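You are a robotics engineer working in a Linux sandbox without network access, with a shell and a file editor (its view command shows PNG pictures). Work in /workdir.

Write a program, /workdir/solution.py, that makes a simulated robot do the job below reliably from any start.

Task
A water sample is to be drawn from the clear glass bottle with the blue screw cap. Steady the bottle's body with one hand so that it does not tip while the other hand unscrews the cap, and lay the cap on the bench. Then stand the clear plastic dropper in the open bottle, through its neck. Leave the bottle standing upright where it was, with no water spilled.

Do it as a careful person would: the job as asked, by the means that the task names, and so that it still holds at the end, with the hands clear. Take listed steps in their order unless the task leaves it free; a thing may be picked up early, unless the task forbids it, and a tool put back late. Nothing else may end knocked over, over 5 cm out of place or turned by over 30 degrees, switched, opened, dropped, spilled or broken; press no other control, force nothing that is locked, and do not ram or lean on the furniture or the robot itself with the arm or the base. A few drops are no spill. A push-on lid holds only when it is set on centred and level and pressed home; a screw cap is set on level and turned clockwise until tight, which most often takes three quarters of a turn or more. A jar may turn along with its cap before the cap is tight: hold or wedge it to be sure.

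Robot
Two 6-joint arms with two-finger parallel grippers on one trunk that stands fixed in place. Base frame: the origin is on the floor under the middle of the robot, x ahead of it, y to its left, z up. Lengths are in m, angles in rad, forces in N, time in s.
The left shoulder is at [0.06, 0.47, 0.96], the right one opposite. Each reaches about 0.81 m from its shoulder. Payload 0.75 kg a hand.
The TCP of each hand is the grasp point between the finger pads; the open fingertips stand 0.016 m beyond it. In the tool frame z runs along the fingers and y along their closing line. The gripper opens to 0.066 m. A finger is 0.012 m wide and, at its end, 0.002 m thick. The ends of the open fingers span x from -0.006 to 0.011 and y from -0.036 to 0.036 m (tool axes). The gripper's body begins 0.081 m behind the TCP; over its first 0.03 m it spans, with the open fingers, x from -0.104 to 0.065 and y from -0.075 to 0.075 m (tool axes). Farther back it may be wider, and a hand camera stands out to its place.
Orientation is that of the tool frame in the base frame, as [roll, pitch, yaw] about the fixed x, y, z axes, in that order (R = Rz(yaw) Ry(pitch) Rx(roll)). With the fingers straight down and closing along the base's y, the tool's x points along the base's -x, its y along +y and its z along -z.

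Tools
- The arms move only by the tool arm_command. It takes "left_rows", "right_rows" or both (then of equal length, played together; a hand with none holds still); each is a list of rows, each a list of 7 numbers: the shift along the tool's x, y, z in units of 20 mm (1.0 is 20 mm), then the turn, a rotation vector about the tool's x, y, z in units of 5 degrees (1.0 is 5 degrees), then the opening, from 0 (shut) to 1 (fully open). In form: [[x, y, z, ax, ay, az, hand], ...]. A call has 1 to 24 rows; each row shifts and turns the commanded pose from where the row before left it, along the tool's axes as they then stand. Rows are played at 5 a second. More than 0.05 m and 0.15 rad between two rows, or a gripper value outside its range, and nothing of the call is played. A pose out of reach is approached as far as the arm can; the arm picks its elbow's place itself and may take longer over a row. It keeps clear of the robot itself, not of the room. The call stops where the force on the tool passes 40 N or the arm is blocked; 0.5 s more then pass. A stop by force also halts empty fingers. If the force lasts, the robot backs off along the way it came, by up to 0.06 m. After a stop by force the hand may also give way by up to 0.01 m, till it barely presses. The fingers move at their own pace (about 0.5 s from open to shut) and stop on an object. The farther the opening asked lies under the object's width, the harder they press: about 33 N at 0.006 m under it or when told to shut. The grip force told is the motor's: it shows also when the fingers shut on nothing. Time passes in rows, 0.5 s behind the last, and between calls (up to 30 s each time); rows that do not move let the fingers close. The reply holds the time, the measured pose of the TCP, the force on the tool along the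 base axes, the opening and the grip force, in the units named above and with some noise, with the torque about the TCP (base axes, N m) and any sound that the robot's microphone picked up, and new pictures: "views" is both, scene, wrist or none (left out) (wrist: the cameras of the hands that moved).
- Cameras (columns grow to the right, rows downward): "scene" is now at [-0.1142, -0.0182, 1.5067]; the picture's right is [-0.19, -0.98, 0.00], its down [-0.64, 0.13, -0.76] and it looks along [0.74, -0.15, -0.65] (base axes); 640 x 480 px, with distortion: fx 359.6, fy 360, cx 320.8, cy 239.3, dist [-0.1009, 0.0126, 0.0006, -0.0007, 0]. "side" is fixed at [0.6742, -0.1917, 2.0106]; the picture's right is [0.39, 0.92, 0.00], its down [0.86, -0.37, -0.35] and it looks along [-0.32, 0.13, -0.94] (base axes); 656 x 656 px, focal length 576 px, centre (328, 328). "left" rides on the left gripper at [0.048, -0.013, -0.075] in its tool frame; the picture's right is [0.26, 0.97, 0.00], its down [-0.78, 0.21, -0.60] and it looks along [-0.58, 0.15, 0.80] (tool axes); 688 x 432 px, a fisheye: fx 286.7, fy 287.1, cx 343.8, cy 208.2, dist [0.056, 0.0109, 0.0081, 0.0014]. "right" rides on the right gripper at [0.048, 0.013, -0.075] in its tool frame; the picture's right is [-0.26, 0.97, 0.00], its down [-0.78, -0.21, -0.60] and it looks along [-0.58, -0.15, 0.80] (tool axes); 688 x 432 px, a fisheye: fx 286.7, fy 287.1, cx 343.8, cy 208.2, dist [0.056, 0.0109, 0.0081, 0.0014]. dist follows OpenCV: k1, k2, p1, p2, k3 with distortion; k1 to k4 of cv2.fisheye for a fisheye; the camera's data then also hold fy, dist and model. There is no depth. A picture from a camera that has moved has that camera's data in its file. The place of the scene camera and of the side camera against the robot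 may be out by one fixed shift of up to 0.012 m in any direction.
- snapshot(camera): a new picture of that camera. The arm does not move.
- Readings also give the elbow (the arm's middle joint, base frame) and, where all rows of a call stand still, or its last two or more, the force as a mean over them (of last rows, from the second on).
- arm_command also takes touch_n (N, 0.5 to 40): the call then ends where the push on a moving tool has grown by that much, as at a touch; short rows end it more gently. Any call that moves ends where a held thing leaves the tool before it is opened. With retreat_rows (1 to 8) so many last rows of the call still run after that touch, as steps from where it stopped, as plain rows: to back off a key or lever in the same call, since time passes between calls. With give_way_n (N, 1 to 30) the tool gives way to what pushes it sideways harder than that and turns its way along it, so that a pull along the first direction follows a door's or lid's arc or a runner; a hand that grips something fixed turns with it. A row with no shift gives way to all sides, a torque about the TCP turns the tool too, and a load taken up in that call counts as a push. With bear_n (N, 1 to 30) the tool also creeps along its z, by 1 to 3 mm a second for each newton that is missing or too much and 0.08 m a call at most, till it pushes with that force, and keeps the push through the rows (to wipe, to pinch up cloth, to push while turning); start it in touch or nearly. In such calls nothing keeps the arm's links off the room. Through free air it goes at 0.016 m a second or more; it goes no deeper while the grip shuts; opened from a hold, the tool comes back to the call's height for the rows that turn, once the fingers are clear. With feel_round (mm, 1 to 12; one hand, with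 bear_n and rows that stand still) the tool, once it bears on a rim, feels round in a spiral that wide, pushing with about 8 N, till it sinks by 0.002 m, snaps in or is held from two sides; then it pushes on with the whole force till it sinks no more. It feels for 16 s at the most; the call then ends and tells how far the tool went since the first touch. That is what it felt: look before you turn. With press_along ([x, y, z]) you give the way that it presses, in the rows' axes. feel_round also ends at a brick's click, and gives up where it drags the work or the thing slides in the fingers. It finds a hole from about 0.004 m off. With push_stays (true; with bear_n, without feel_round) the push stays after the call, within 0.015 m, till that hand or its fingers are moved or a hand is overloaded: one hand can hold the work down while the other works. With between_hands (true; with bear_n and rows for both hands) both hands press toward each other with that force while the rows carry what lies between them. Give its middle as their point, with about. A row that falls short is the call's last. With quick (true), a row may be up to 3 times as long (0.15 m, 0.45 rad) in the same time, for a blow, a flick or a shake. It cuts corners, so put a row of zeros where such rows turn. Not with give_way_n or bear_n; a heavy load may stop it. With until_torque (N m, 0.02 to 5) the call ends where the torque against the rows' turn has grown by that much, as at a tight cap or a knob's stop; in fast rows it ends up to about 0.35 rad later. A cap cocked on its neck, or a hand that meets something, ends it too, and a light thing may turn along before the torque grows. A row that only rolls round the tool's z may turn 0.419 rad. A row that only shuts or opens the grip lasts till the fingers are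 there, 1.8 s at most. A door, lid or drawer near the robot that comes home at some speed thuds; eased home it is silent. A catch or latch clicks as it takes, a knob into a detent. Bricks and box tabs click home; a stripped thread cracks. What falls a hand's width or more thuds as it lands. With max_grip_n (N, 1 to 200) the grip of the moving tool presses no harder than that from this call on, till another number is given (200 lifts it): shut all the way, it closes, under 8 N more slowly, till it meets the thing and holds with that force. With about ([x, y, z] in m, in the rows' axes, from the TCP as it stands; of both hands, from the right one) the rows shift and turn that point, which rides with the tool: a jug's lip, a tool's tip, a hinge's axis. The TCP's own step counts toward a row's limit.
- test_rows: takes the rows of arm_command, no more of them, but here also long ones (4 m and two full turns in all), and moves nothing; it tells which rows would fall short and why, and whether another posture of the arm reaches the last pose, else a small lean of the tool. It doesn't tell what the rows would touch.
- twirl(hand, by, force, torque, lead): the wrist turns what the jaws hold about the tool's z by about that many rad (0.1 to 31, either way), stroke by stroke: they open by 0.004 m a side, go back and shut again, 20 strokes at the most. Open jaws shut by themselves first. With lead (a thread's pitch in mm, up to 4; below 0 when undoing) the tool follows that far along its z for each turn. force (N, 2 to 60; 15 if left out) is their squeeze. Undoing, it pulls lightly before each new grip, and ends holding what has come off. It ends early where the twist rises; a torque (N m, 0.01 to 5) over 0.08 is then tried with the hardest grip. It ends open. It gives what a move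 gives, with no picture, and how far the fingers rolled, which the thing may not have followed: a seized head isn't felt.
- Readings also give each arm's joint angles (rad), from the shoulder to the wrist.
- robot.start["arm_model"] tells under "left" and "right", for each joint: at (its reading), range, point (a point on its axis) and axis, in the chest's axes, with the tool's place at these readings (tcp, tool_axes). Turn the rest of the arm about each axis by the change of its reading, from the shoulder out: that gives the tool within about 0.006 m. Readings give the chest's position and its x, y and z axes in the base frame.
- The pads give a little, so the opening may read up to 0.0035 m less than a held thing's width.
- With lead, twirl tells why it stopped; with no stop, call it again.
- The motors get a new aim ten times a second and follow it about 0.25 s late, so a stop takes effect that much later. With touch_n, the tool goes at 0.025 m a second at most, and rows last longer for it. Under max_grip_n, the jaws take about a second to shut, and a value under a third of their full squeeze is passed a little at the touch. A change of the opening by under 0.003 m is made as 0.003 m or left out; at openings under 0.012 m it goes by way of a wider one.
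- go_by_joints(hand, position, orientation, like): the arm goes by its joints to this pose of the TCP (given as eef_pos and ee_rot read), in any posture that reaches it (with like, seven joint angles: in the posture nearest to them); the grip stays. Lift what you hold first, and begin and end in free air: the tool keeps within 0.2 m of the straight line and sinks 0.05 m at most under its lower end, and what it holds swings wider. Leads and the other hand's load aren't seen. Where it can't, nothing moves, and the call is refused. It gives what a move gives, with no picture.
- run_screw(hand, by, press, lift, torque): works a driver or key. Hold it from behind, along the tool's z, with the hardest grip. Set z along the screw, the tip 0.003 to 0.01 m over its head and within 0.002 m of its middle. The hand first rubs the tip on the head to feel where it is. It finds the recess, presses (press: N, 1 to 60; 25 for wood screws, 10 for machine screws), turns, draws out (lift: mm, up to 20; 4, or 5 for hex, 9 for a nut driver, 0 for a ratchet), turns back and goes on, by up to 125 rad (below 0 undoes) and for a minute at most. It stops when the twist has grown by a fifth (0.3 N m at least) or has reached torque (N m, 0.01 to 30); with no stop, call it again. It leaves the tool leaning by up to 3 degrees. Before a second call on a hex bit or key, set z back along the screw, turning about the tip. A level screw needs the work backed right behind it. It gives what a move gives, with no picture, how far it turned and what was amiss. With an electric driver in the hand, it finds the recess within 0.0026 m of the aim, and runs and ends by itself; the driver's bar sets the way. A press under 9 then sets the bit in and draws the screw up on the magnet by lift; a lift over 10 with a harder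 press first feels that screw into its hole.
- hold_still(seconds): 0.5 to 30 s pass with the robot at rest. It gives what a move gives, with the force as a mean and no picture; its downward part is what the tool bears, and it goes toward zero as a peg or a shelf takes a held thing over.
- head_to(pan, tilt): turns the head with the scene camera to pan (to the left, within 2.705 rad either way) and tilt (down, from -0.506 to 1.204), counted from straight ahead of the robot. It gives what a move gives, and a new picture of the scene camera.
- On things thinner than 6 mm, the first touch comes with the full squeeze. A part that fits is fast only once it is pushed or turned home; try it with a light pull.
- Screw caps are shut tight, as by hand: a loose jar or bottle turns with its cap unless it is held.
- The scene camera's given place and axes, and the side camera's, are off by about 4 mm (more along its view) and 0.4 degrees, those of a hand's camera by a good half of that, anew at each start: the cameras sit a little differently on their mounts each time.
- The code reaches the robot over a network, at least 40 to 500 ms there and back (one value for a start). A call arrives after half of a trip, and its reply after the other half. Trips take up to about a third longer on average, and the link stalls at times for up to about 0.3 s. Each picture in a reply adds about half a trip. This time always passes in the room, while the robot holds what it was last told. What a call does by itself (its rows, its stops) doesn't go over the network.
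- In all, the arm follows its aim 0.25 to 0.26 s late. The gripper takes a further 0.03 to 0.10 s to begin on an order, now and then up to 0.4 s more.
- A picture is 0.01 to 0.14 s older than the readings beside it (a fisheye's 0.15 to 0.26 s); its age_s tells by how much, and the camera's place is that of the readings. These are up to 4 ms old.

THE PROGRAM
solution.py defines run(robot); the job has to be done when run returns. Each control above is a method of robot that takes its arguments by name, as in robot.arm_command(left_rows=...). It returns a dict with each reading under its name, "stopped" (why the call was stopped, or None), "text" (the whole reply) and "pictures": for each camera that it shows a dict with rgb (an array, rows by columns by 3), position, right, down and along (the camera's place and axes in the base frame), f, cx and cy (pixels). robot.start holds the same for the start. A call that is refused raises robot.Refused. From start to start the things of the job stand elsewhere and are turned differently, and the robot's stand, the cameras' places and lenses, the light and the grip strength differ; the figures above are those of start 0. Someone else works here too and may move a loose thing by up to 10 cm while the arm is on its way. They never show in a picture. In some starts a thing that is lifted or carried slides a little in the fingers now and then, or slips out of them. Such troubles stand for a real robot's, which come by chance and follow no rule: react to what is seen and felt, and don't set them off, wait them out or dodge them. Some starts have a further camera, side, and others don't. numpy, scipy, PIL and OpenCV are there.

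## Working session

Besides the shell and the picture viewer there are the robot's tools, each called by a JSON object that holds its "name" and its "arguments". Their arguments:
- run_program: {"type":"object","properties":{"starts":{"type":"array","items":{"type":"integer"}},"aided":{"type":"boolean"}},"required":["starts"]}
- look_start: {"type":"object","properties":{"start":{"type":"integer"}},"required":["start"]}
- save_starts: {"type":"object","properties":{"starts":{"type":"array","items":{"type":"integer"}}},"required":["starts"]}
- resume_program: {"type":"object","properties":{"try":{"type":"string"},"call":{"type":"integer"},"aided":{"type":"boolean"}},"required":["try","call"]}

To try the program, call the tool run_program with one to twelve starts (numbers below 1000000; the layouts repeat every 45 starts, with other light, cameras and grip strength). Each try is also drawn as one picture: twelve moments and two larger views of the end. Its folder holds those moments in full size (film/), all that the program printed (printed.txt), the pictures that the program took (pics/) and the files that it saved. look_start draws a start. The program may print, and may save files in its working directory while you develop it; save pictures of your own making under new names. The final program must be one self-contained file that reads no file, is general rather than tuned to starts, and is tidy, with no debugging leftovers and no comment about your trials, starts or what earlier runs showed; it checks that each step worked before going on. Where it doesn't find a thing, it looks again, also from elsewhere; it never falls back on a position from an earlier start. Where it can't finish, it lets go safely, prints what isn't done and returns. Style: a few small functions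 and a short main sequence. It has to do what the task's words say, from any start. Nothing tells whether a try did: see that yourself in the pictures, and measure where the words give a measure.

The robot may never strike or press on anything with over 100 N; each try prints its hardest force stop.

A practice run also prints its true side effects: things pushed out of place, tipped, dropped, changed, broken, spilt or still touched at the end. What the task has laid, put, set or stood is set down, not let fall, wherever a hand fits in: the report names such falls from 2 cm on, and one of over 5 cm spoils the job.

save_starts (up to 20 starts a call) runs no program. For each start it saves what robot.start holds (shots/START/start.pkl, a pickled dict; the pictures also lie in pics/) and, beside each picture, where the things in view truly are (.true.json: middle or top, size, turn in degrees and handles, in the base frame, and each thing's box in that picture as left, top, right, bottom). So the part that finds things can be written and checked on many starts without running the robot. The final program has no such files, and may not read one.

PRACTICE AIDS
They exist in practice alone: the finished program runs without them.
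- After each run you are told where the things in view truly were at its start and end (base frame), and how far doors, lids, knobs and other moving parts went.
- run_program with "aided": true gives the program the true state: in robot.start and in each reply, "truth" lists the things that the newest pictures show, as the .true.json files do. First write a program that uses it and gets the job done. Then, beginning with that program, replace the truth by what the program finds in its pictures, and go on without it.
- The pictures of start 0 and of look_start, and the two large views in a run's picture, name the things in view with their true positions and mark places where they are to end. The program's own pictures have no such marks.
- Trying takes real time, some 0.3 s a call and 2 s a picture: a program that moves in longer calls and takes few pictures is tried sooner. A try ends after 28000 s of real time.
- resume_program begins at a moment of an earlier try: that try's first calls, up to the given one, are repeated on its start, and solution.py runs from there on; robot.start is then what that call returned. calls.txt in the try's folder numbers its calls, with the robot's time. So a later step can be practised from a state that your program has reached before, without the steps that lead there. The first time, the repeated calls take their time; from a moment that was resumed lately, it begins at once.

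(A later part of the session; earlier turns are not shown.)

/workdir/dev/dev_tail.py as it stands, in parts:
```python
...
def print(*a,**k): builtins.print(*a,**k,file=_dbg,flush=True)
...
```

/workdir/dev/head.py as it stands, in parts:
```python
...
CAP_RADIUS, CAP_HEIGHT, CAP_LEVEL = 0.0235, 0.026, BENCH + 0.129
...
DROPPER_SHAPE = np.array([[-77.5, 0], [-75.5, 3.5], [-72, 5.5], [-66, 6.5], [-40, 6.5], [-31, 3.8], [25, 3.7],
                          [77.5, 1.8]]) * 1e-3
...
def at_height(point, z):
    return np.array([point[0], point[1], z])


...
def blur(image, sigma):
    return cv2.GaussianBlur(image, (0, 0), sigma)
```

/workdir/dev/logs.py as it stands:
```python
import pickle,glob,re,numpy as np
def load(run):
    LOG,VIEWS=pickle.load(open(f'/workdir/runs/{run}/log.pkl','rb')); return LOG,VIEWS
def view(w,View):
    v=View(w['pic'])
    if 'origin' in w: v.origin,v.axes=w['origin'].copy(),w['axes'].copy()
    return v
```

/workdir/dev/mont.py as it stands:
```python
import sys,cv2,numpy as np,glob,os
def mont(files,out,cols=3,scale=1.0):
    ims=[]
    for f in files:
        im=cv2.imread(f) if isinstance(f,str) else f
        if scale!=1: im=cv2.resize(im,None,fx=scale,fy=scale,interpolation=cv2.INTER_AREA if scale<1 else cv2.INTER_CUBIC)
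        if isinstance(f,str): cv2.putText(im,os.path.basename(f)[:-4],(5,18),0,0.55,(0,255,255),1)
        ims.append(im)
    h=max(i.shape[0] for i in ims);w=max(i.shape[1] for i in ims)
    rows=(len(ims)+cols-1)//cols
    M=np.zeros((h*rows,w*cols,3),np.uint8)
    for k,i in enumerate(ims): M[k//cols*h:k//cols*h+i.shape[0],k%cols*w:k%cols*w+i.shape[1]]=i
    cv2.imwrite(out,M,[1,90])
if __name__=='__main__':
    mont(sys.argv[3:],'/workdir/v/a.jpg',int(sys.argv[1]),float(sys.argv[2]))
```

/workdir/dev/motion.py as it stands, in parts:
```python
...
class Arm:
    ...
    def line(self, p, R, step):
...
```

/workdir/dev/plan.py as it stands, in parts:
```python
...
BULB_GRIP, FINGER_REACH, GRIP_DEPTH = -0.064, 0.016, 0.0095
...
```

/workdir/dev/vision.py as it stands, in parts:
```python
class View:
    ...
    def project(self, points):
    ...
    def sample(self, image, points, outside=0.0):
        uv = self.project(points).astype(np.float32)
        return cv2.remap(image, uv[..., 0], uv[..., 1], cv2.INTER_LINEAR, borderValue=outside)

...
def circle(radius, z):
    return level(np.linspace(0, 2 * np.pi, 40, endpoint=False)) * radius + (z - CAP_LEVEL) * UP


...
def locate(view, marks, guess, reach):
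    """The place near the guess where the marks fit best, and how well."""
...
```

View /workdir/v/a.jpg

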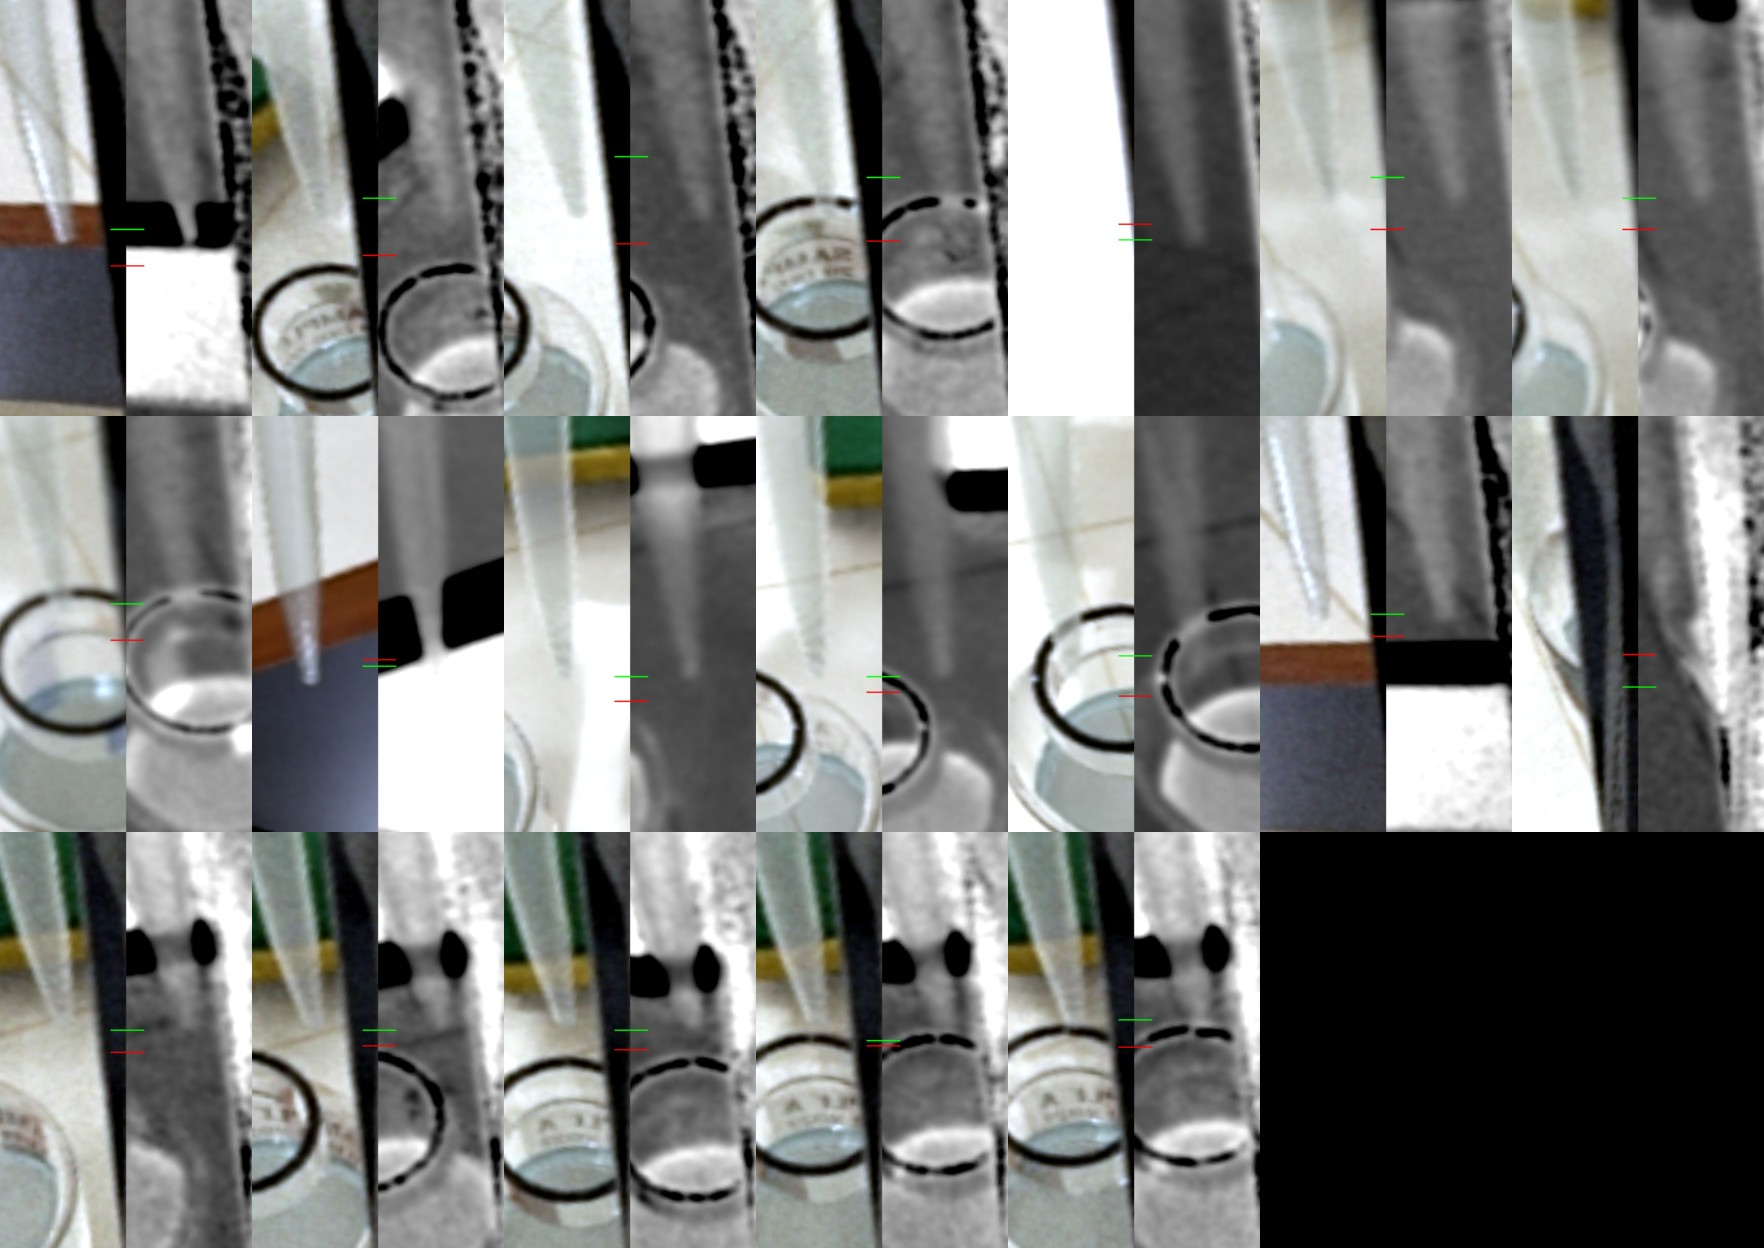

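```bash
cd /workdir/dev && cat > tip.py <<'EOF'
import os
P=dict(T=0.04,G=0.25,TH=0.35,SM=9,D=0.0,I=0.009,O=0.014,W=0,LO=-1)
P.update(eval('dict(%s)'%os.environ.get('P','')))
SWAYS = np.array(list(product(np.radians(np.arange(-25, 25.1, 1)), np.radians(np.arange(-4, 4.1, 0.5)), np.arange(-2, 2.1) * 1e-3)))

def held_dropper(view, grip, R, lean, dbg=None):
    """For each way that the dropper may sit in the fingers, how much of it shows in the picture."""
    s = np.arange(-0.045, 0.0775, 0.001)
    radius = np.interp(s, *DROPPER_SHAPE.T)[:, None]
    swing, yaw, aside = SWAYS.T
    axes = np.stack([-np.cos(lean + swing), yaw, np.sin(lean + swing)], 1) @ R.T
    lines = grip + aside[:, None, None] * R[:, 1] + (s[:, None] - BULB_GRIP) * axes[:, None]
    across = np.cross(axes, grip - view.origin)[:, None]
    across /= np.linalg.norm(across, axis=2, keepdims=True)
    dist=np.linalg.norm(lines-view.origin,axis=2,keepdims=True)
    tint, grey = blur(view.tint(), 0.8), blur(np.log(view.grey + 10), 0.8)
    tint = tint - P['D']*blur(np.maximum(np.log(view.colour).mean(2),-0.4),0.8)
    dark = (blur(view.colour, 1).max(2) < 0.55).astype(np.uint8)
    fingers = dark & cv2.dilate(view.black, np.ones((15, 15)))
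    free = 1 - cv2.dilate(fingers, np.ones((5, 5)))
    score = 0
    for side in (across, -across):
        inner, outer = lines + side * (radius - P['I']*dist), lines + side * (radius + P['O']*dist)
        step = np.maximum(*(cv2.blur((view.sample(im, inner) - view.sample(im, outer)) / k,(P['SM'],1)) for im, k in ((tint, P['T']), (grey, P['G']))))
        score = score + (step.clip(P['LO'], 1) - P['TH']) * view.sample(free, outer) * view.sample(free, inner)
    length = np.linalg.norm(np.gradient(view.project(lines), axis=1), axis=2)*(dist[...,0]/0.15)**P['W']
    score = (score * length).sum(1)
    if dbg is not None: dbg['lines'] = lines; dbg['free']=free
    return score
EOF
cat > t26.py <<'EOF'
exec(''.join(open(f).read() for f in 'head.py vision.py motion.py plan.py tip.py'.split()))
from logs import *
import sys,os
cache='/tmp/held.pkl'
runs=os.environ.get('RUNS','011_start1 011_start3 011_start4 009_start1').split()
if not os.path.exists(cache) or os.environ.get('RUNS'):
    D=[]
    for run in runs:
        LOG,VIEWS=load(run)
        for w in VIEWS:
            if not 0.008<w.get('width',1)<0.014: continue
            d=w['truth'].get('dropper'); b=w['known']['lab bottle']
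            if not d or d['tilt']<60 or d['centre'][2]<1.1: continue
            v=view(w,View); p,R=w['pose']; G=p+R@[0,0,GRIP_DEPTH]
            y,t=np.radians([d['yaw'],d['tilt']]); ax=np.array([np.cos(y)*abs(np.cos(t)),np.sin(y)*abs(np.cos(t)),-np.sin(t)])
            c,s=locate(v,open_marks,at_height(b['centre'],CAP_LEVEL),0.04)
            if s<0.36: continue
            tip=np.array(d['centre'])+0.0775*ax-at_height(b['centre'],CAP_LEVEL)+c
            a=ax@R; lean=np.round(np.arctan2(a[2],-a[0])/0.175)*0.175
            D.append((run,w['n'],w,G,R,lean,tip))
    pickle.dump(D,open(cache,'wb'))
D=pickle.load(open(cache,'rb'))
for spec in sys.argv[1:]:
    P0=dict(P); P.update(eval('dict(%s)'%spec)); out=[]
    for run,n,w,G,R,lean,tip in D:
        dbg={}; sc=held_dropper(view(w,View),G,R,lean,dbg); e=(dbg['lines'][sc.argmax()][-1]-tip)@R*1e3; out.append(e)
    out=np.array(out); print(spec,'| fwd',np.round(out[:,2]).astype(int),'side',np.round(out[:,1]).astype(int),'up',np.round(out[:,0]).astype(int))
    P.update(P0)
print([(d[0],d[1]) for d in D])
EOF
python3 t26.py SM=9 SM=9,W=1 SM=9,W=2,TH=0.3 SM=5,W=1,TH=0.25 SM=9,W=1,O=0.018 SM=9,W=1,T=0.03 SM=9,W=1,T=0.03,D=0.1
```

```text
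SM=9 | fwd [ 7 17 24 11  6 10  3  2  5  4  2  3  4  1] side [-3 -3 -2 -1  1  0  1  0 -1  2  4  5  6  4] up [ 2  2  5  0 -2 -1  2  1  1  2  0  0  5  5]
SM=9,W=1 | fwd [21 19 24 11  6 10  3  2 13  4  5  3  4  1] side [-8 -3 -2 -1  1  0  1  0 -2  2  2  5  6  4] up [ 4  2  5  0 -2 -1  2  1  1  2  0  0  5  5]
SM=9,W=2,TH=0.3 | fwd [16 19 24 11  6 15  3  2 13  4  5  6  4  1] side [-7 -3 -2 -1  1 -1  1  0 -2  2  2  3  3  4] up [ 4  2  5  0 -2 -1  2  1  1  2  0  1  5  5]
SM=5,W=1,TH=0.25 | fwd [21 19 24  8  6 15  3  2 10  4  5  3  4  4] side [-8 -3 -2 -1  1 -1  1  0 -2  2  2  5  6  4] up [ 4  2  5 -1 -2 -1  2  1  1  2  0  0  5  5]
SM=9,W=1,O=0.018 | fwd [24 31 36  6  6 15  3  2 10 16  5  3  4  4] side [-9 -5 -4  1  1 -1  1  0 -2 -2  4  6  6  3] up [ 5  5  9 -1 -2 -1  2  1  1  4  0  0  5  5]
SM=9,W=1,T=0.03 | fwd [21 14 17  6  4  7  3  2  3  4  5  6  2  1] side [-8 -3 -1  0  1 -1  1 -1 -1  2  2  2  4  4] up [ 4  1  4 -1 -2 -2  2  1  1  2  0  1  4  5]
SM=9,W=1,T=0.03,D=0.1 | fwd [16 14 24  3  4  7  1  2 -9  4  5  1  2  1] side [-7 -3 -2  0  1 -1  1 -1  0  2  2  3  4  4] up [ 4  1  5 -1 -2 -2  2  1  1  2  0  0  4  5]
[('011_start1', 92), ('011_start1', 94), ('011_start1', 96), ('011_start3', 77), ('011_start3', 79), ('011_start3', 82), ('011_start4', 133), ('011_start4', 135), ('011_start4', 138), ('009_start1', 84), ('009_start1', 87), ('009_start1', 89), ('009_start1', 91), ('009_start1', 93)]
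```

```bash
cd /workdir/dev && sed -i 's/np.arange(-0.045, 0.0775, 0.001)/np.arange(P["S"], 0.0775, 0.001)/; s/W=0,LO=-1/W=0,LO=-1,S=-0.025/' tip.py && python3 t26.py SM=9 SM=9,S=0 SM=9,T=0.03 SM=9,T=0.03,D=0.1 SM=9,T=0.03,S=0,D=0.1 SM=9,T=0.03,S=-0.01,D=0.1,O=0.011,I=0.008 SM=9,T=0.025,S=-0.01,O=0.011,I=0.008,TH=0.3; python3 - <<'EOF'
exec(''.join(open('/workdir/dev/'+f).read() for f in 'head.py vision.py motion.py plan.py tip.py'.split()))
import sys; sys.path.insert(0,'/workdir/dev')
from logs import *
from mont import mont
D=pickle.load(open('/tmp/held.pkl','rb')); ims=[]
for run,n,w,G,R,lean,tip in [D[0],D[1],D[3],D[7]]:
    v=view(w,View); dbg={}; sc=held_dropper(v,G,R,lean,dbg); line=dbg['lines'][sc.argmax()]
    m=v.project(line[60]).astype(int); sl=np.s_[m[1]-80:m[1]+60,m[0]-40:m[0]+35]
    rgb=np.clip((v.colour[sl][:,:,::-1]-0.3)*330,0,255).astype(np.uint8); rgb[dbg['free'][sl]==0]//=2;rgb[dbg['free'][sl]==0,2]=120
    im=cv2.resize(rgb,None,fx=6,fy=6,interpolation=cv2.INTER_CUBIC)
    s=np.arange(P['S'],0.0775,0.001); r=np.interp(s,*DROPPER_SHAPE.T)[:,None]
    for sg in (1,-1):
        for u in v.project(line+sg*r*R[:,1])[::4]: cv2.circle(im,tuple(((u-[m[0]-40,m[1]-80]+0.5)*6).astype(int).tolist()),2,(0,0,255),-1)
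    cv2.circle(im,tuple(((v.project(tip)-[m[0]-40,m[1]-80]+0.5)*6).astype(int).tolist()),4,(0,255,0),-1)
    ims.append(im)
mont(ims,'/workdir/v/a.jpg',4)
EOF
```

```text
SM=9 | fwd [-47  19  24   8   6  10   3   2  10   4   5   6   4   4] side [ 1 -3 -2 -1  1  0  1  0 -2  2  2  2  3  3] up [ 8  2  5 -1 -2 -1  2  1  1  2  0  1  5  5]
SM=9,S=0 | fwd [  9  19  24   6   6  10   3   2  10   4  38 -69  24   1] side [-5 -2 -2  1  1 -1  1  0 -2  2 -5 -9 -8  4] up [ 3  2  5 -1 -2 -1  2  1  1  2  9 12  9  5]
SM=9,T=0.03 | fwd [ 21  14  19   3   4   7   1   2   3   4   5 -69   2   1] side [-8 -3  0  0  1 -1  1  0 -1  2  2 -9  3  3] up [ 4  1  4 -1 -2 -2  2  1  1  2  0 12  4  5]
SM=9,T=0.03,D=0.1 | fwd [ 16  10  24   3   4   7   1   2  -9   4  29 -67 -61 -59] side [-7 -1 -2  0  1 -1  1 -1  0  2 -6 -9 -2 -3] up [ 4  1  5 -1 -2 -2  2  1  1  2  6 11 12 12]
SM=9,T=0.03,S=0,D=0.1 | fwd [  9  12  24   3   4   7   1   2  -4 -71  38 -69   4 -23] side [-5 -1 -2  1  1 -1  1 -1 -1  0 -5 -9 -8 -7] up [ 3  1  5 -1 -2 -2  2  1  1 15  9 12  5  4]
SM=9,T=0.03,S=-0.01,D=0.1,O=0.011,I=0.008 | fwd [ 14   7  19   8   6   5   1   2  -2  32  34 -29  17 -23] side [-6  0 -1 -1  1  0  1 -1 -1 -4 -4 -5 -1 -7] up [ 3  0  4 -1 -2 -2  2  1  1  8  7  1  7  4]
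SM=9,T=0.025,S=-0.01,O=0.011,I=0.008,TH=0.3 | fwd [  4  10  14   6   4   5   1   2   1  32  34 -69  17  21] side [-4 -2  1  0  1  0  1  0 -1 -4 -4 -9 -1 -2] up [ 2  1  4 -1 -2 -2  2  1  1  8  7 12  7  8]
[('011_start1', 92), ('011_start1', 94), ('011_start1', 96), ('011_start3', 77), ('011_start3', 79), ('011_start3', 82), ('011_start4', 133), ('011_start4', 135), ('011_start4', 138), ('009_start1', 84), ('009_start1', 87), ('009_start1', 89), ('009_start1', 91), ('009_start1', 93)]
```

View /workdir/v/a.jpg

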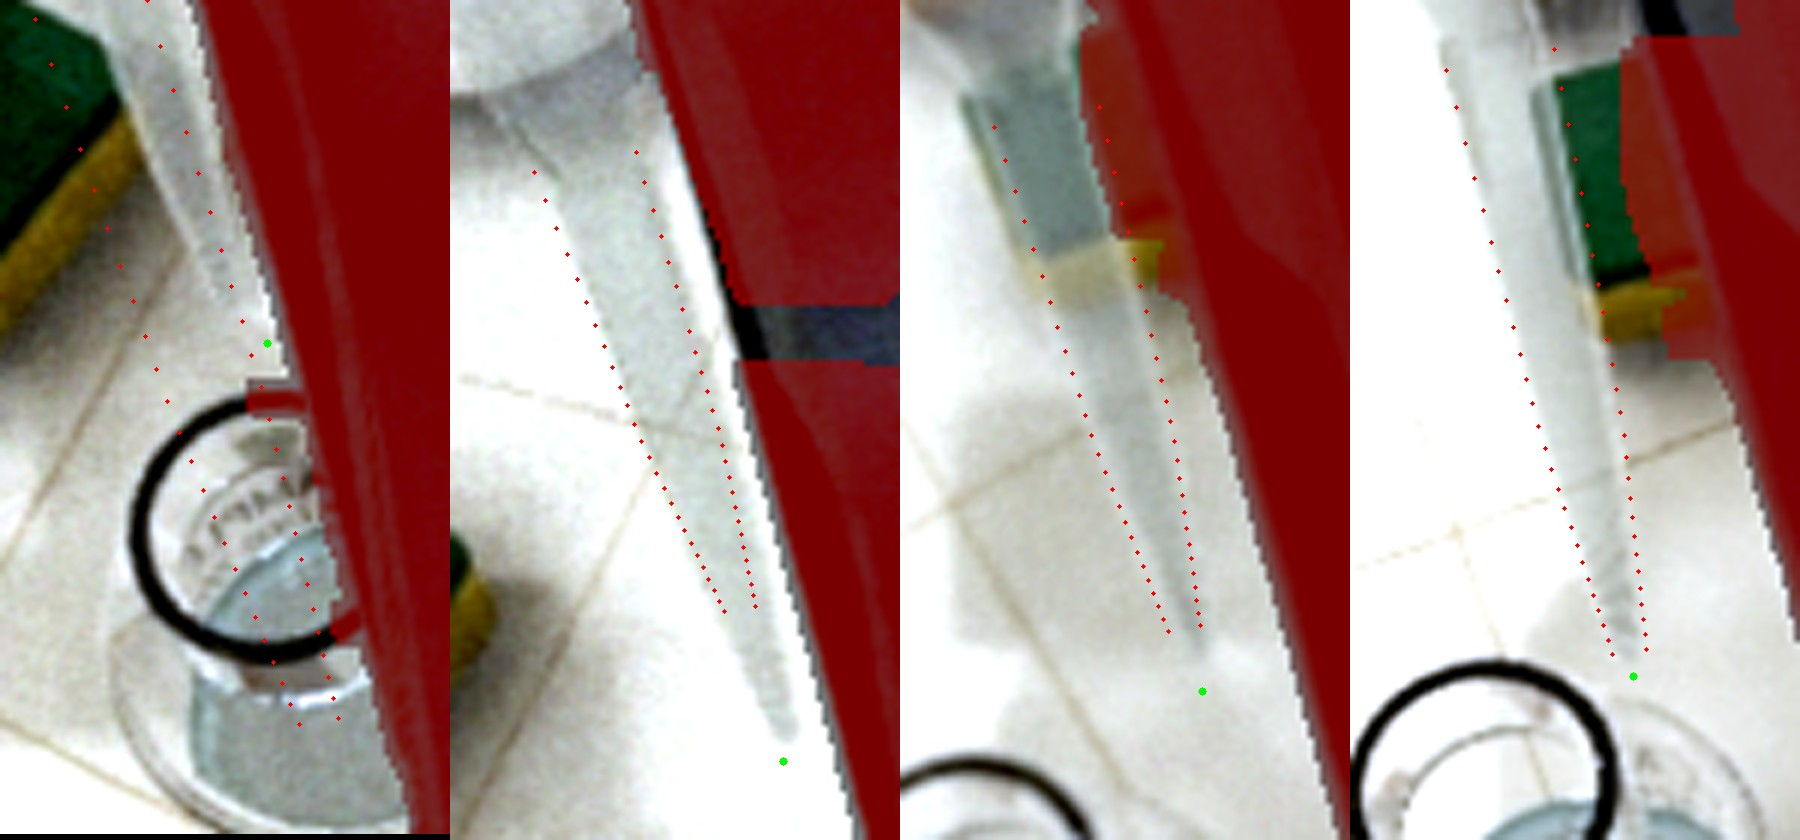

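```bash
cd /workdir/dev && cat > t27.py <<'EOF'
exec(''.join(open(f).read() for f in 'head.py vision.py motion.py plan.py tip.py'.split()))
from logs import *
P.update(S=-0.045,T=0.03)
D=pickle.load(open('/tmp/held.pkl','rb'))
for run,n,w,G,R,lean,tip in D:
    v=view(w,View); dbg={}; sc=held_dropper(v,G,R,lean,dbg)
    e=np.abs((dbg['lines'][:,-1]-tip)@R[:,2]-0.003)<0.002
    line=dbg['lines'][np.where(e,sc,-1e9).argmax()][20:110]
    s=np.arange(-0.045,0.0775,0.001)[20:110]; r=np.interp(s,*DROPPER_SHAPE.T)[:,None]
    c=blur(v.colour,0.8); I=[];O=[]
    for sg in (1,-1):
        i,o=line+sg*(r-0.0018)*R[:,1],line+sg*(r+0.002)*R[:,1]
        ok=v.sample(dbg['free'],o[None])[0]>0
        I.append(v.sample(c,i[None])[0][ok]);O.append(v.sample(c,o[None])[0][ok])
    I,O=np.vstack(I),np.vstack(O)
    pale=O.min(1)>0.7; dark=O.max(1)<0.55
    print(run,n,len(I),'pale',np.round(np.median(O[pale],0),2),'->',np.round(np.median(I[pale],0),2),np.round(np.median(np.log(I/O)[pale],0),3),('dark',np.round(np.median(O[dark],0),2),'->',np.round(np.median(I[dark],0),2)) if dark.sum()>5 else '')
EOF
python3 t27.py
```

```text
011_start1 92 113 pale [1.05 1.08 1.07] -> [0.91 0.94 0.93] [-0.131 -0.108 -0.121] ('dark', array([0.32, 0.45, 0.35], dtype=float32), '->', array([0.76, 0.77, 0.76], dtype=float32))
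011_start1 94 138 pale [1.09 1.11 1.11] -> [0.93 0.96 0.95] [-0.156 -0.138 -0.157] 
011_start1 96 178 pale [1.04 1.05 1.05] -> [0.91 0.94 0.93] [-0.131 -0.113 -0.13 ] 
011_start3 77 157 pale [0.91 0.92 0.89] -> [0.85 0.88 0.86] [-0.065 -0.049 -0.04 ] 
011_start3 79 151 pale [0.92 0.93 0.9 ] -> [0.84 0.87 0.84] [-0.074 -0.059 -0.055] 
011_start3 82 180 pale [0.92 0.92 0.9 ] -> [0.87 0.89 0.88] [-0.069 -0.048 -0.04 ] 
011_start4 133 180 pale [1.   1.01 1.  ] -> [0.9  0.92 0.91] [-0.104 -0.082 -0.091] ('dark', array([0.31, 0.48, 0.38], dtype=float32), '->', array([0.69, 0.7 , 0.7 ], dtype=float32))
011_start4 135 180 pale [1.13 1.14 1.16] -> [0.93 0.96 0.95] [-0.152 -0.139 -0.162] ('dark', array([0.3 , 0.49, 0.37], dtype=float32), '->', array([0.75, 0.79, 0.77], dtype=float32))
011_start4 138 180 pale [1.12 1.14 1.15] -> [0.95 0.98 0.96] [-0.154 -0.141 -0.16 ] 
009_start1 84 125 pale [0.76 0.77 0.74] -> [0.75 0.77 0.75] [-0.032 -0.02  -0.004] ('dark', array([0.3 , 0.44, 0.33], dtype=float32), '->', array([0.74, 0.78, 0.76], dtype=float32))
009_start1 87 122 pale [0.75 0.75 0.73] -> [0.73 0.75 0.74] [-0.033  0.     0.004] ('dark', array([0.31, 0.46, 0.35], dtype=float32), '->', array([0.75, 0.79, 0.77], dtype=float32))
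009_start1 89 112 pale [0.83 0.84 0.82] -> [0.75 0.76 0.75] [-0.091 -0.099 -0.093] ('dark', array([0.3 , 0.4 , 0.31], dtype=float32), '->', array([0.65, 0.69, 0.67], dtype=float32))
009_start1 91 119 pale [0.82 0.85 0.83] -> [0.77 0.79 0.77] [-0.092 -0.085 -0.088] ('dark', array([0.27, 0.39, 0.3 ], dtype=float32), '->', array([0.74, 0.78, 0.76], dtype=float32))
009_start1 93 125 pale [0.86 0.86 0.84] -> [0.79 0.8  0.79] [-0.072 -0.065 -0.063] ('dark', array([0.3 , 0.44, 0.31], dtype=float32), '->', array([0.74, 0.79, 0.78], dtype=float32))
```

```bash
cd /workdir/dev && cat > tip.py <<'EOF'
import os
P=dict(SB=0.06,SC=0.025,SM=5,I=0.009,O=0.012,S=-0.045,A=0.42,C=0.36,K=0,PR=0)
P.update(eval('dict(%s)'%os.environ.get('P','')))
SWAYS = np.array(list(product(np.radians(np.arange(-25, 25.1, 1)), np.radians(np.arange(-4, 4.1, 0.5)), np.arange(-2, 2.1) * 1e-3)))

def held_dropper(view, grip, R, lean, dbg=None):
    """For each way that the dropper may sit in the fingers, how much of it shows in the picture."""
    s = np.arange(P['S'], 0.0775, 0.001)
    radius = np.interp(s, *DROPPER_SHAPE.T)[:, None]
    swing, yaw, aside = SWAYS.T
    axes = np.stack([-np.cos(lean + swing), yaw, np.sin(lean + swing)], 1) @ R.T
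    lines = grip + aside[:, None, None] * R[:, 1] + (s[:, None] - BULB_GRIP) * axes[:, None]
    across = np.cross(axes, grip - view.origin)[:, None]
    across /= np.linalg.norm(across, axis=2, keepdims=True)
    dist=np.linalg.norm(lines-view.origin,axis=2,keepdims=True)
    colour = blur(view.colour, 0.8)
    veiled = (P['A'] * colour ** 2.2 + P['C'] * np.float32([1, 1.08, 1.07])) ** (1 / 2.2)
    M = np.float32([[1,1,1],[-1,0,1],[-.5,1,-.5]]).T / np.float32([3*P['SB'],P['SC'],P['SC']])
    colour, veiled = colour @ M, veiled @ M
    dark = (blur(view.colour, 1).max(2) < 0.55).astype(np.uint8)
    fingers = dark & cv2.dilate(view.black, np.ones((15, 15)))
    free = 1 - cv2.dilate(fingers, np.ones((5, 5)))
    score = 0
    for side in (across, -across):
        inner, outer = lines + side * (radius - P['I']*dist), lines + side * (radius + P['O']*dist)
        seen = view.sample(colour, inner)
        match, plain = (np.exp(-0.5*(cv2.blur(seen - view.sample(im, outer), (P['SM'], 1)) ** 2).sum(2)) for im in (veiled, colour))
        score = score + (match - plain-P['K']) * view.sample(free, outer) * view.sample(free, inner)
    length = np.linalg.norm(np.gradient(view.project(lines), axis=1), axis=2)
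    score = (score * length).sum(1)-P['PR']*np.abs(np.degrees(swing))
    if dbg is not None: dbg['lines'] = lines; dbg['free']=free
    return score
EOF
sed -i 's/out.append(e)/out.append(np.r_[e,sc.max()])/; s/,.up.,np.round(out\[:,0\]).astype(int)/,"score",np.round(out[:,3]).astype(int)/' t26.py
python3 t26.py SM=5 SM=5,K=0.1 SB=0.04 SB=0.08 SC=0.015 SC=0.04 S=-0.025 A=0.5,C=0.3 O=0.009,I=0.007
```

```text
SM=5 | fwd [31 10 17  6 11 15  8  4  3 -1  2  8  2 -1] side [-8 -2 -1  1  0 -1  1  0 -1  5  4  4  6  7] score [116 139 126  76 108 142 189 160 136 113 117 114 114 109]
SM=5,K=0.1 | fwd [31 10 17  6 11 15  8  4  3 -1  2  8  2 -1] side [-8 -2 -1  1  0 -1  1  0 -1  5  4  4  6  7] score [ 98 117 105  54  88 119 162 132 108  95 100  97  96  92]
SB=0.04 | fwd [36 10 17  8 11 15  8  4  3  1  7  8  2 -1] side [-9 -2 -1  1  0 -1  1  0 -1  5  3  4  6  7] score [120 138 128  82 113 148 171 142 133 109 112 109 105 101]
SB=0.08 | fwd [14 10 17  6 11 15  8  4  1 -1  2  3  2 -1] side [-7 -2 -1  1  0 -1  1  0 -1  5  4  5  6  7] score [105 124 112  72  95 131 193 164 129 114 117 114 115 111]
SC=0.015 | fwd [36 17 17  6  6 15  8  2  1 -4  2  8  2 -1] side [-9 -3 -1  1  1 -1  1  0  1  6  4  4  6  7] score [ 99 104 103  84 105 146 166 136  94  93  99  93  95  87]
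SC=0.04 | fwd [31 10  9  6 11 15  8  4  3  1  2  8  2 -1] side [-8 -2  1  1  0 -1  1  0 -1  5  4  4  6  7] score [125 157 134  68 107 131 194 173 167 124 128 123 122 119]
S=-0.025 | fwd [31 12 17  8 11 15 13  7  8  6  7 13  7 16] side [-8 -1 -1  1  1 -1 -1 -1 -1  3  3  3  5  2] score [ 93 121 102  66  77  99 144 116 107  92  99  90  93  90]
A=0.5,C=0.3 | fwd [36 10 17  6 11 15 11  2  1  1  5 11  4 -1] side [-9 -2 -1  1  0 -1  1  0 -1  5  4  4  6  7] score [105 129 118  74 107 134 147 153 140  95 103 102  99  90]
O=0.009,I=0.007 | fwd [26 12 14 13  9 17  6  7  5 -4  2  3  2  4] side [-7 -2  1 -1  1 -1  2 -1 -1  6  4  5  6  5] score [116 137 124  67  97 130 169 163 135 105 109 109 112 101]
[('011_start1', 92), ('011_start1', 94), ('011_start1', 96), ('011_start3', 77), ('011_start3', 79), ('011_start3', 82), ('011_start4', 133), ('011_start4', 135), ('011_start4', 138), ('009_start1', 84), ('009_start1', 87), ('009_start1', 89), ('009_start1', 91), ('009_start1', 93)]
```

```bash
cd /workdir/dev && sed -i "s/side \* (radius - P\['I'\]\*dist)/side * np.maximum(radius - P['I']*dist,0)/" tip.py && python3 t26.py I=0.03,S=-0.025,O=0.008 I=0.03,S=-0.025,O=0.012 I=0.015,S=-0.025,O=0.008 I=0.015,O=0.008 I=0.015,O=0.008,K=-0.15  I=0.015,O=0.008,SB=0.08,SC=0.04 I=0.015,O=0.005,SB=0.05,SC=0.04
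```

```text
I=0.03,S=-0.025,O=0.008 | fwd [  9   5   4   3   4   7   3 -58  15   4   2   6   4   4] side [-4  0  2  1  1  0  1  8 -1  3  3  3  4  4] score [ 94 142 111  74  55 100 139  86  75 104 102  89  93  98]
I=0.03,S=-0.025,O=0.012 | fwd [ 12   2   9   3   6  -2   3 -58  18   4   5   6   4   4] side [-6  0  1  1  0  0  1  5 -1  2  2  3  4  4] score [ 86 140 105  73  57  98 141  84  72 107 100  87  88  92]
I=0.015,S=-0.025,O=0.008 | fwd [ 9  5  4  3  4  7  3  2 15  4  2  3  2  4] side [-4  0  2  1  3  0  1  0 -1  3  3  4  5  4] score [ 99 142 116  78  80 107 147 115  86  99 102  93  95  98]
I=0.015,O=0.008 | fwd [ 2  5  4  6 -1  7 -2  2 10  4  2 -9 -8 -1] side [-3  0  2  1  2  0  2  0 -1  3  3  8  7  5] score [135 167 151  86  88 143 190 165 126 115 116 109 115 113]
I=0.015,O=0.008,K=-0.15 | fwd [  7   5   4   3  -1   7  -2   2 -17   4   2   3  -8  -1] side [-4  0  2  1  2  0  2  0  2  3  3  4  7  5] score [170 202 186 118 123 181 234 208 173 143 144 137 141 140]
I=0.015,O=0.008,SB=0.08,SC=0.04 | fwd [  2   5   4   6   1   7  -4   2   8   1 -17  -9  -8 -11] side [-3  0  2  1  1  0  2  0 -1  3  8  8  9  9] score [131 161 140  70  76 123 198 178 152 122 121 115 121 118]
I=0.015,O=0.005,SB=0.05,SC=0.04 | fwd [  4   5   4   6   4  15 -11   2   3 -11 -15 -12 -15 -16] side [-3  0  2  1  1 -1  3  0  0  6  7  8  9 10] score [148 189 168  86  79 141 191 175 170 116 117 116 119 116]
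[('011_start1', 92), ('011_start1', 94), ('011_start1', 96), ('011_start3', 77), ('011_start3', 79), ('011_start3', 82), ('011_start4', 133), ('011_start4', 135), ('011_start4', 138), ('009_start1', 84), ('009_start1', 87), ('009_start1', 89), ('009_start1', 91), ('009_start1', 93)]
```

```bash
cd /workdir/dev && python3 - <<'EOF'
from logs import *
import glob,collections,re
c=collections.Counter(); ex={}
for f in sorted(glob.glob('../runs/0[01]*/log.pkl')):
    try: LOG,_=pickle.load(open(f,'rb'))
    except Exception as e: continue
    for tool,k,r in LOG:
        for l in r.get('text','').split('\n'):
            if re.match(r'^(left|right)_|^time|^chest|^head|^truth',l): continue
            key=re.sub(r'-?[\d.]+','#',l)[:170]; c[key]+=1; ex[key]=f.split('/')[2]
for k,n in c.most_common(40): print(n,ex[k],k)
EOF
```

```text
Traceback (most recent call last):
  File "<stdin>", line 7, in <module>
ValueError: too many values to unpack (expected 3)
```

```bash
cd /workdir/dev && python3 - <<'EOF'
from logs import *
import glob,collections,re
c=collections.Counter(); ex={}
for f in sorted(glob.glob('../runs/0[01]*/log.pkl')):
    try: LOG,_=pickle.load(open(f,'rb'))
    except Exception as e: continue
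    for e in LOG:
        if len(e)!=3: continue
        for l in e[2].get('text','').split('\n'):
            if re.match(r'^(left|right)_|^time|^chest|^head|^truth',l): continue
            key=re.sub(r'-?[\d.]+','#',l)[:230]; c[key]+=1; ex[key]=f.split('/')[2]
for k,n in c.most_common(40): print(n,ex[k],k)
EOF
```

```text
681 011_start9 right joints allow a turn about the tool's z of: [#, #]
387 011_start9 taken
344 011_start8 left joints allow a turn about the tool's z of: [#, #]
73 011_start4 stops so far: #, the hardest at # N
13 011_start7 right hand out of reach, approached as far as the arm can: row # (row #: the arm would meet the robot's body; short by # m and # rad)
9 011_start7 right hand out of reach, approached as far as the arm can: row # (row #: the arm can't take that pose from this posture; short by # m and # rad)
3 011_start3 stopped in row # (right hand): the force on the tool passed its limit at # N (the readings are from after the stop); the commanded pose is now the measured one
2 011_start7 right hand out of reach, approached as far as the arm can: row # (row #: the arm is stretched; short by # m and # rad)
1 009_start3 stopped in row # (left hand): the held thing left the tool; the commanded pose is now the measured one
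1 010_start8 left hand out of reach, approached as far as the arm can: row # (row #: the arm can't take that pose from this posture; short by # m and # rad)
1 011_start4 stopped in row # (left hand): the force on the tool passed its limit at # N (the readings are from after the stop); the commanded pose is now the measured one
1 011_start7 right hand out of reach, approached as far as the arm can: row # (row #: joint # at its end (# is at the shoulder); short by # m and # rad)
```

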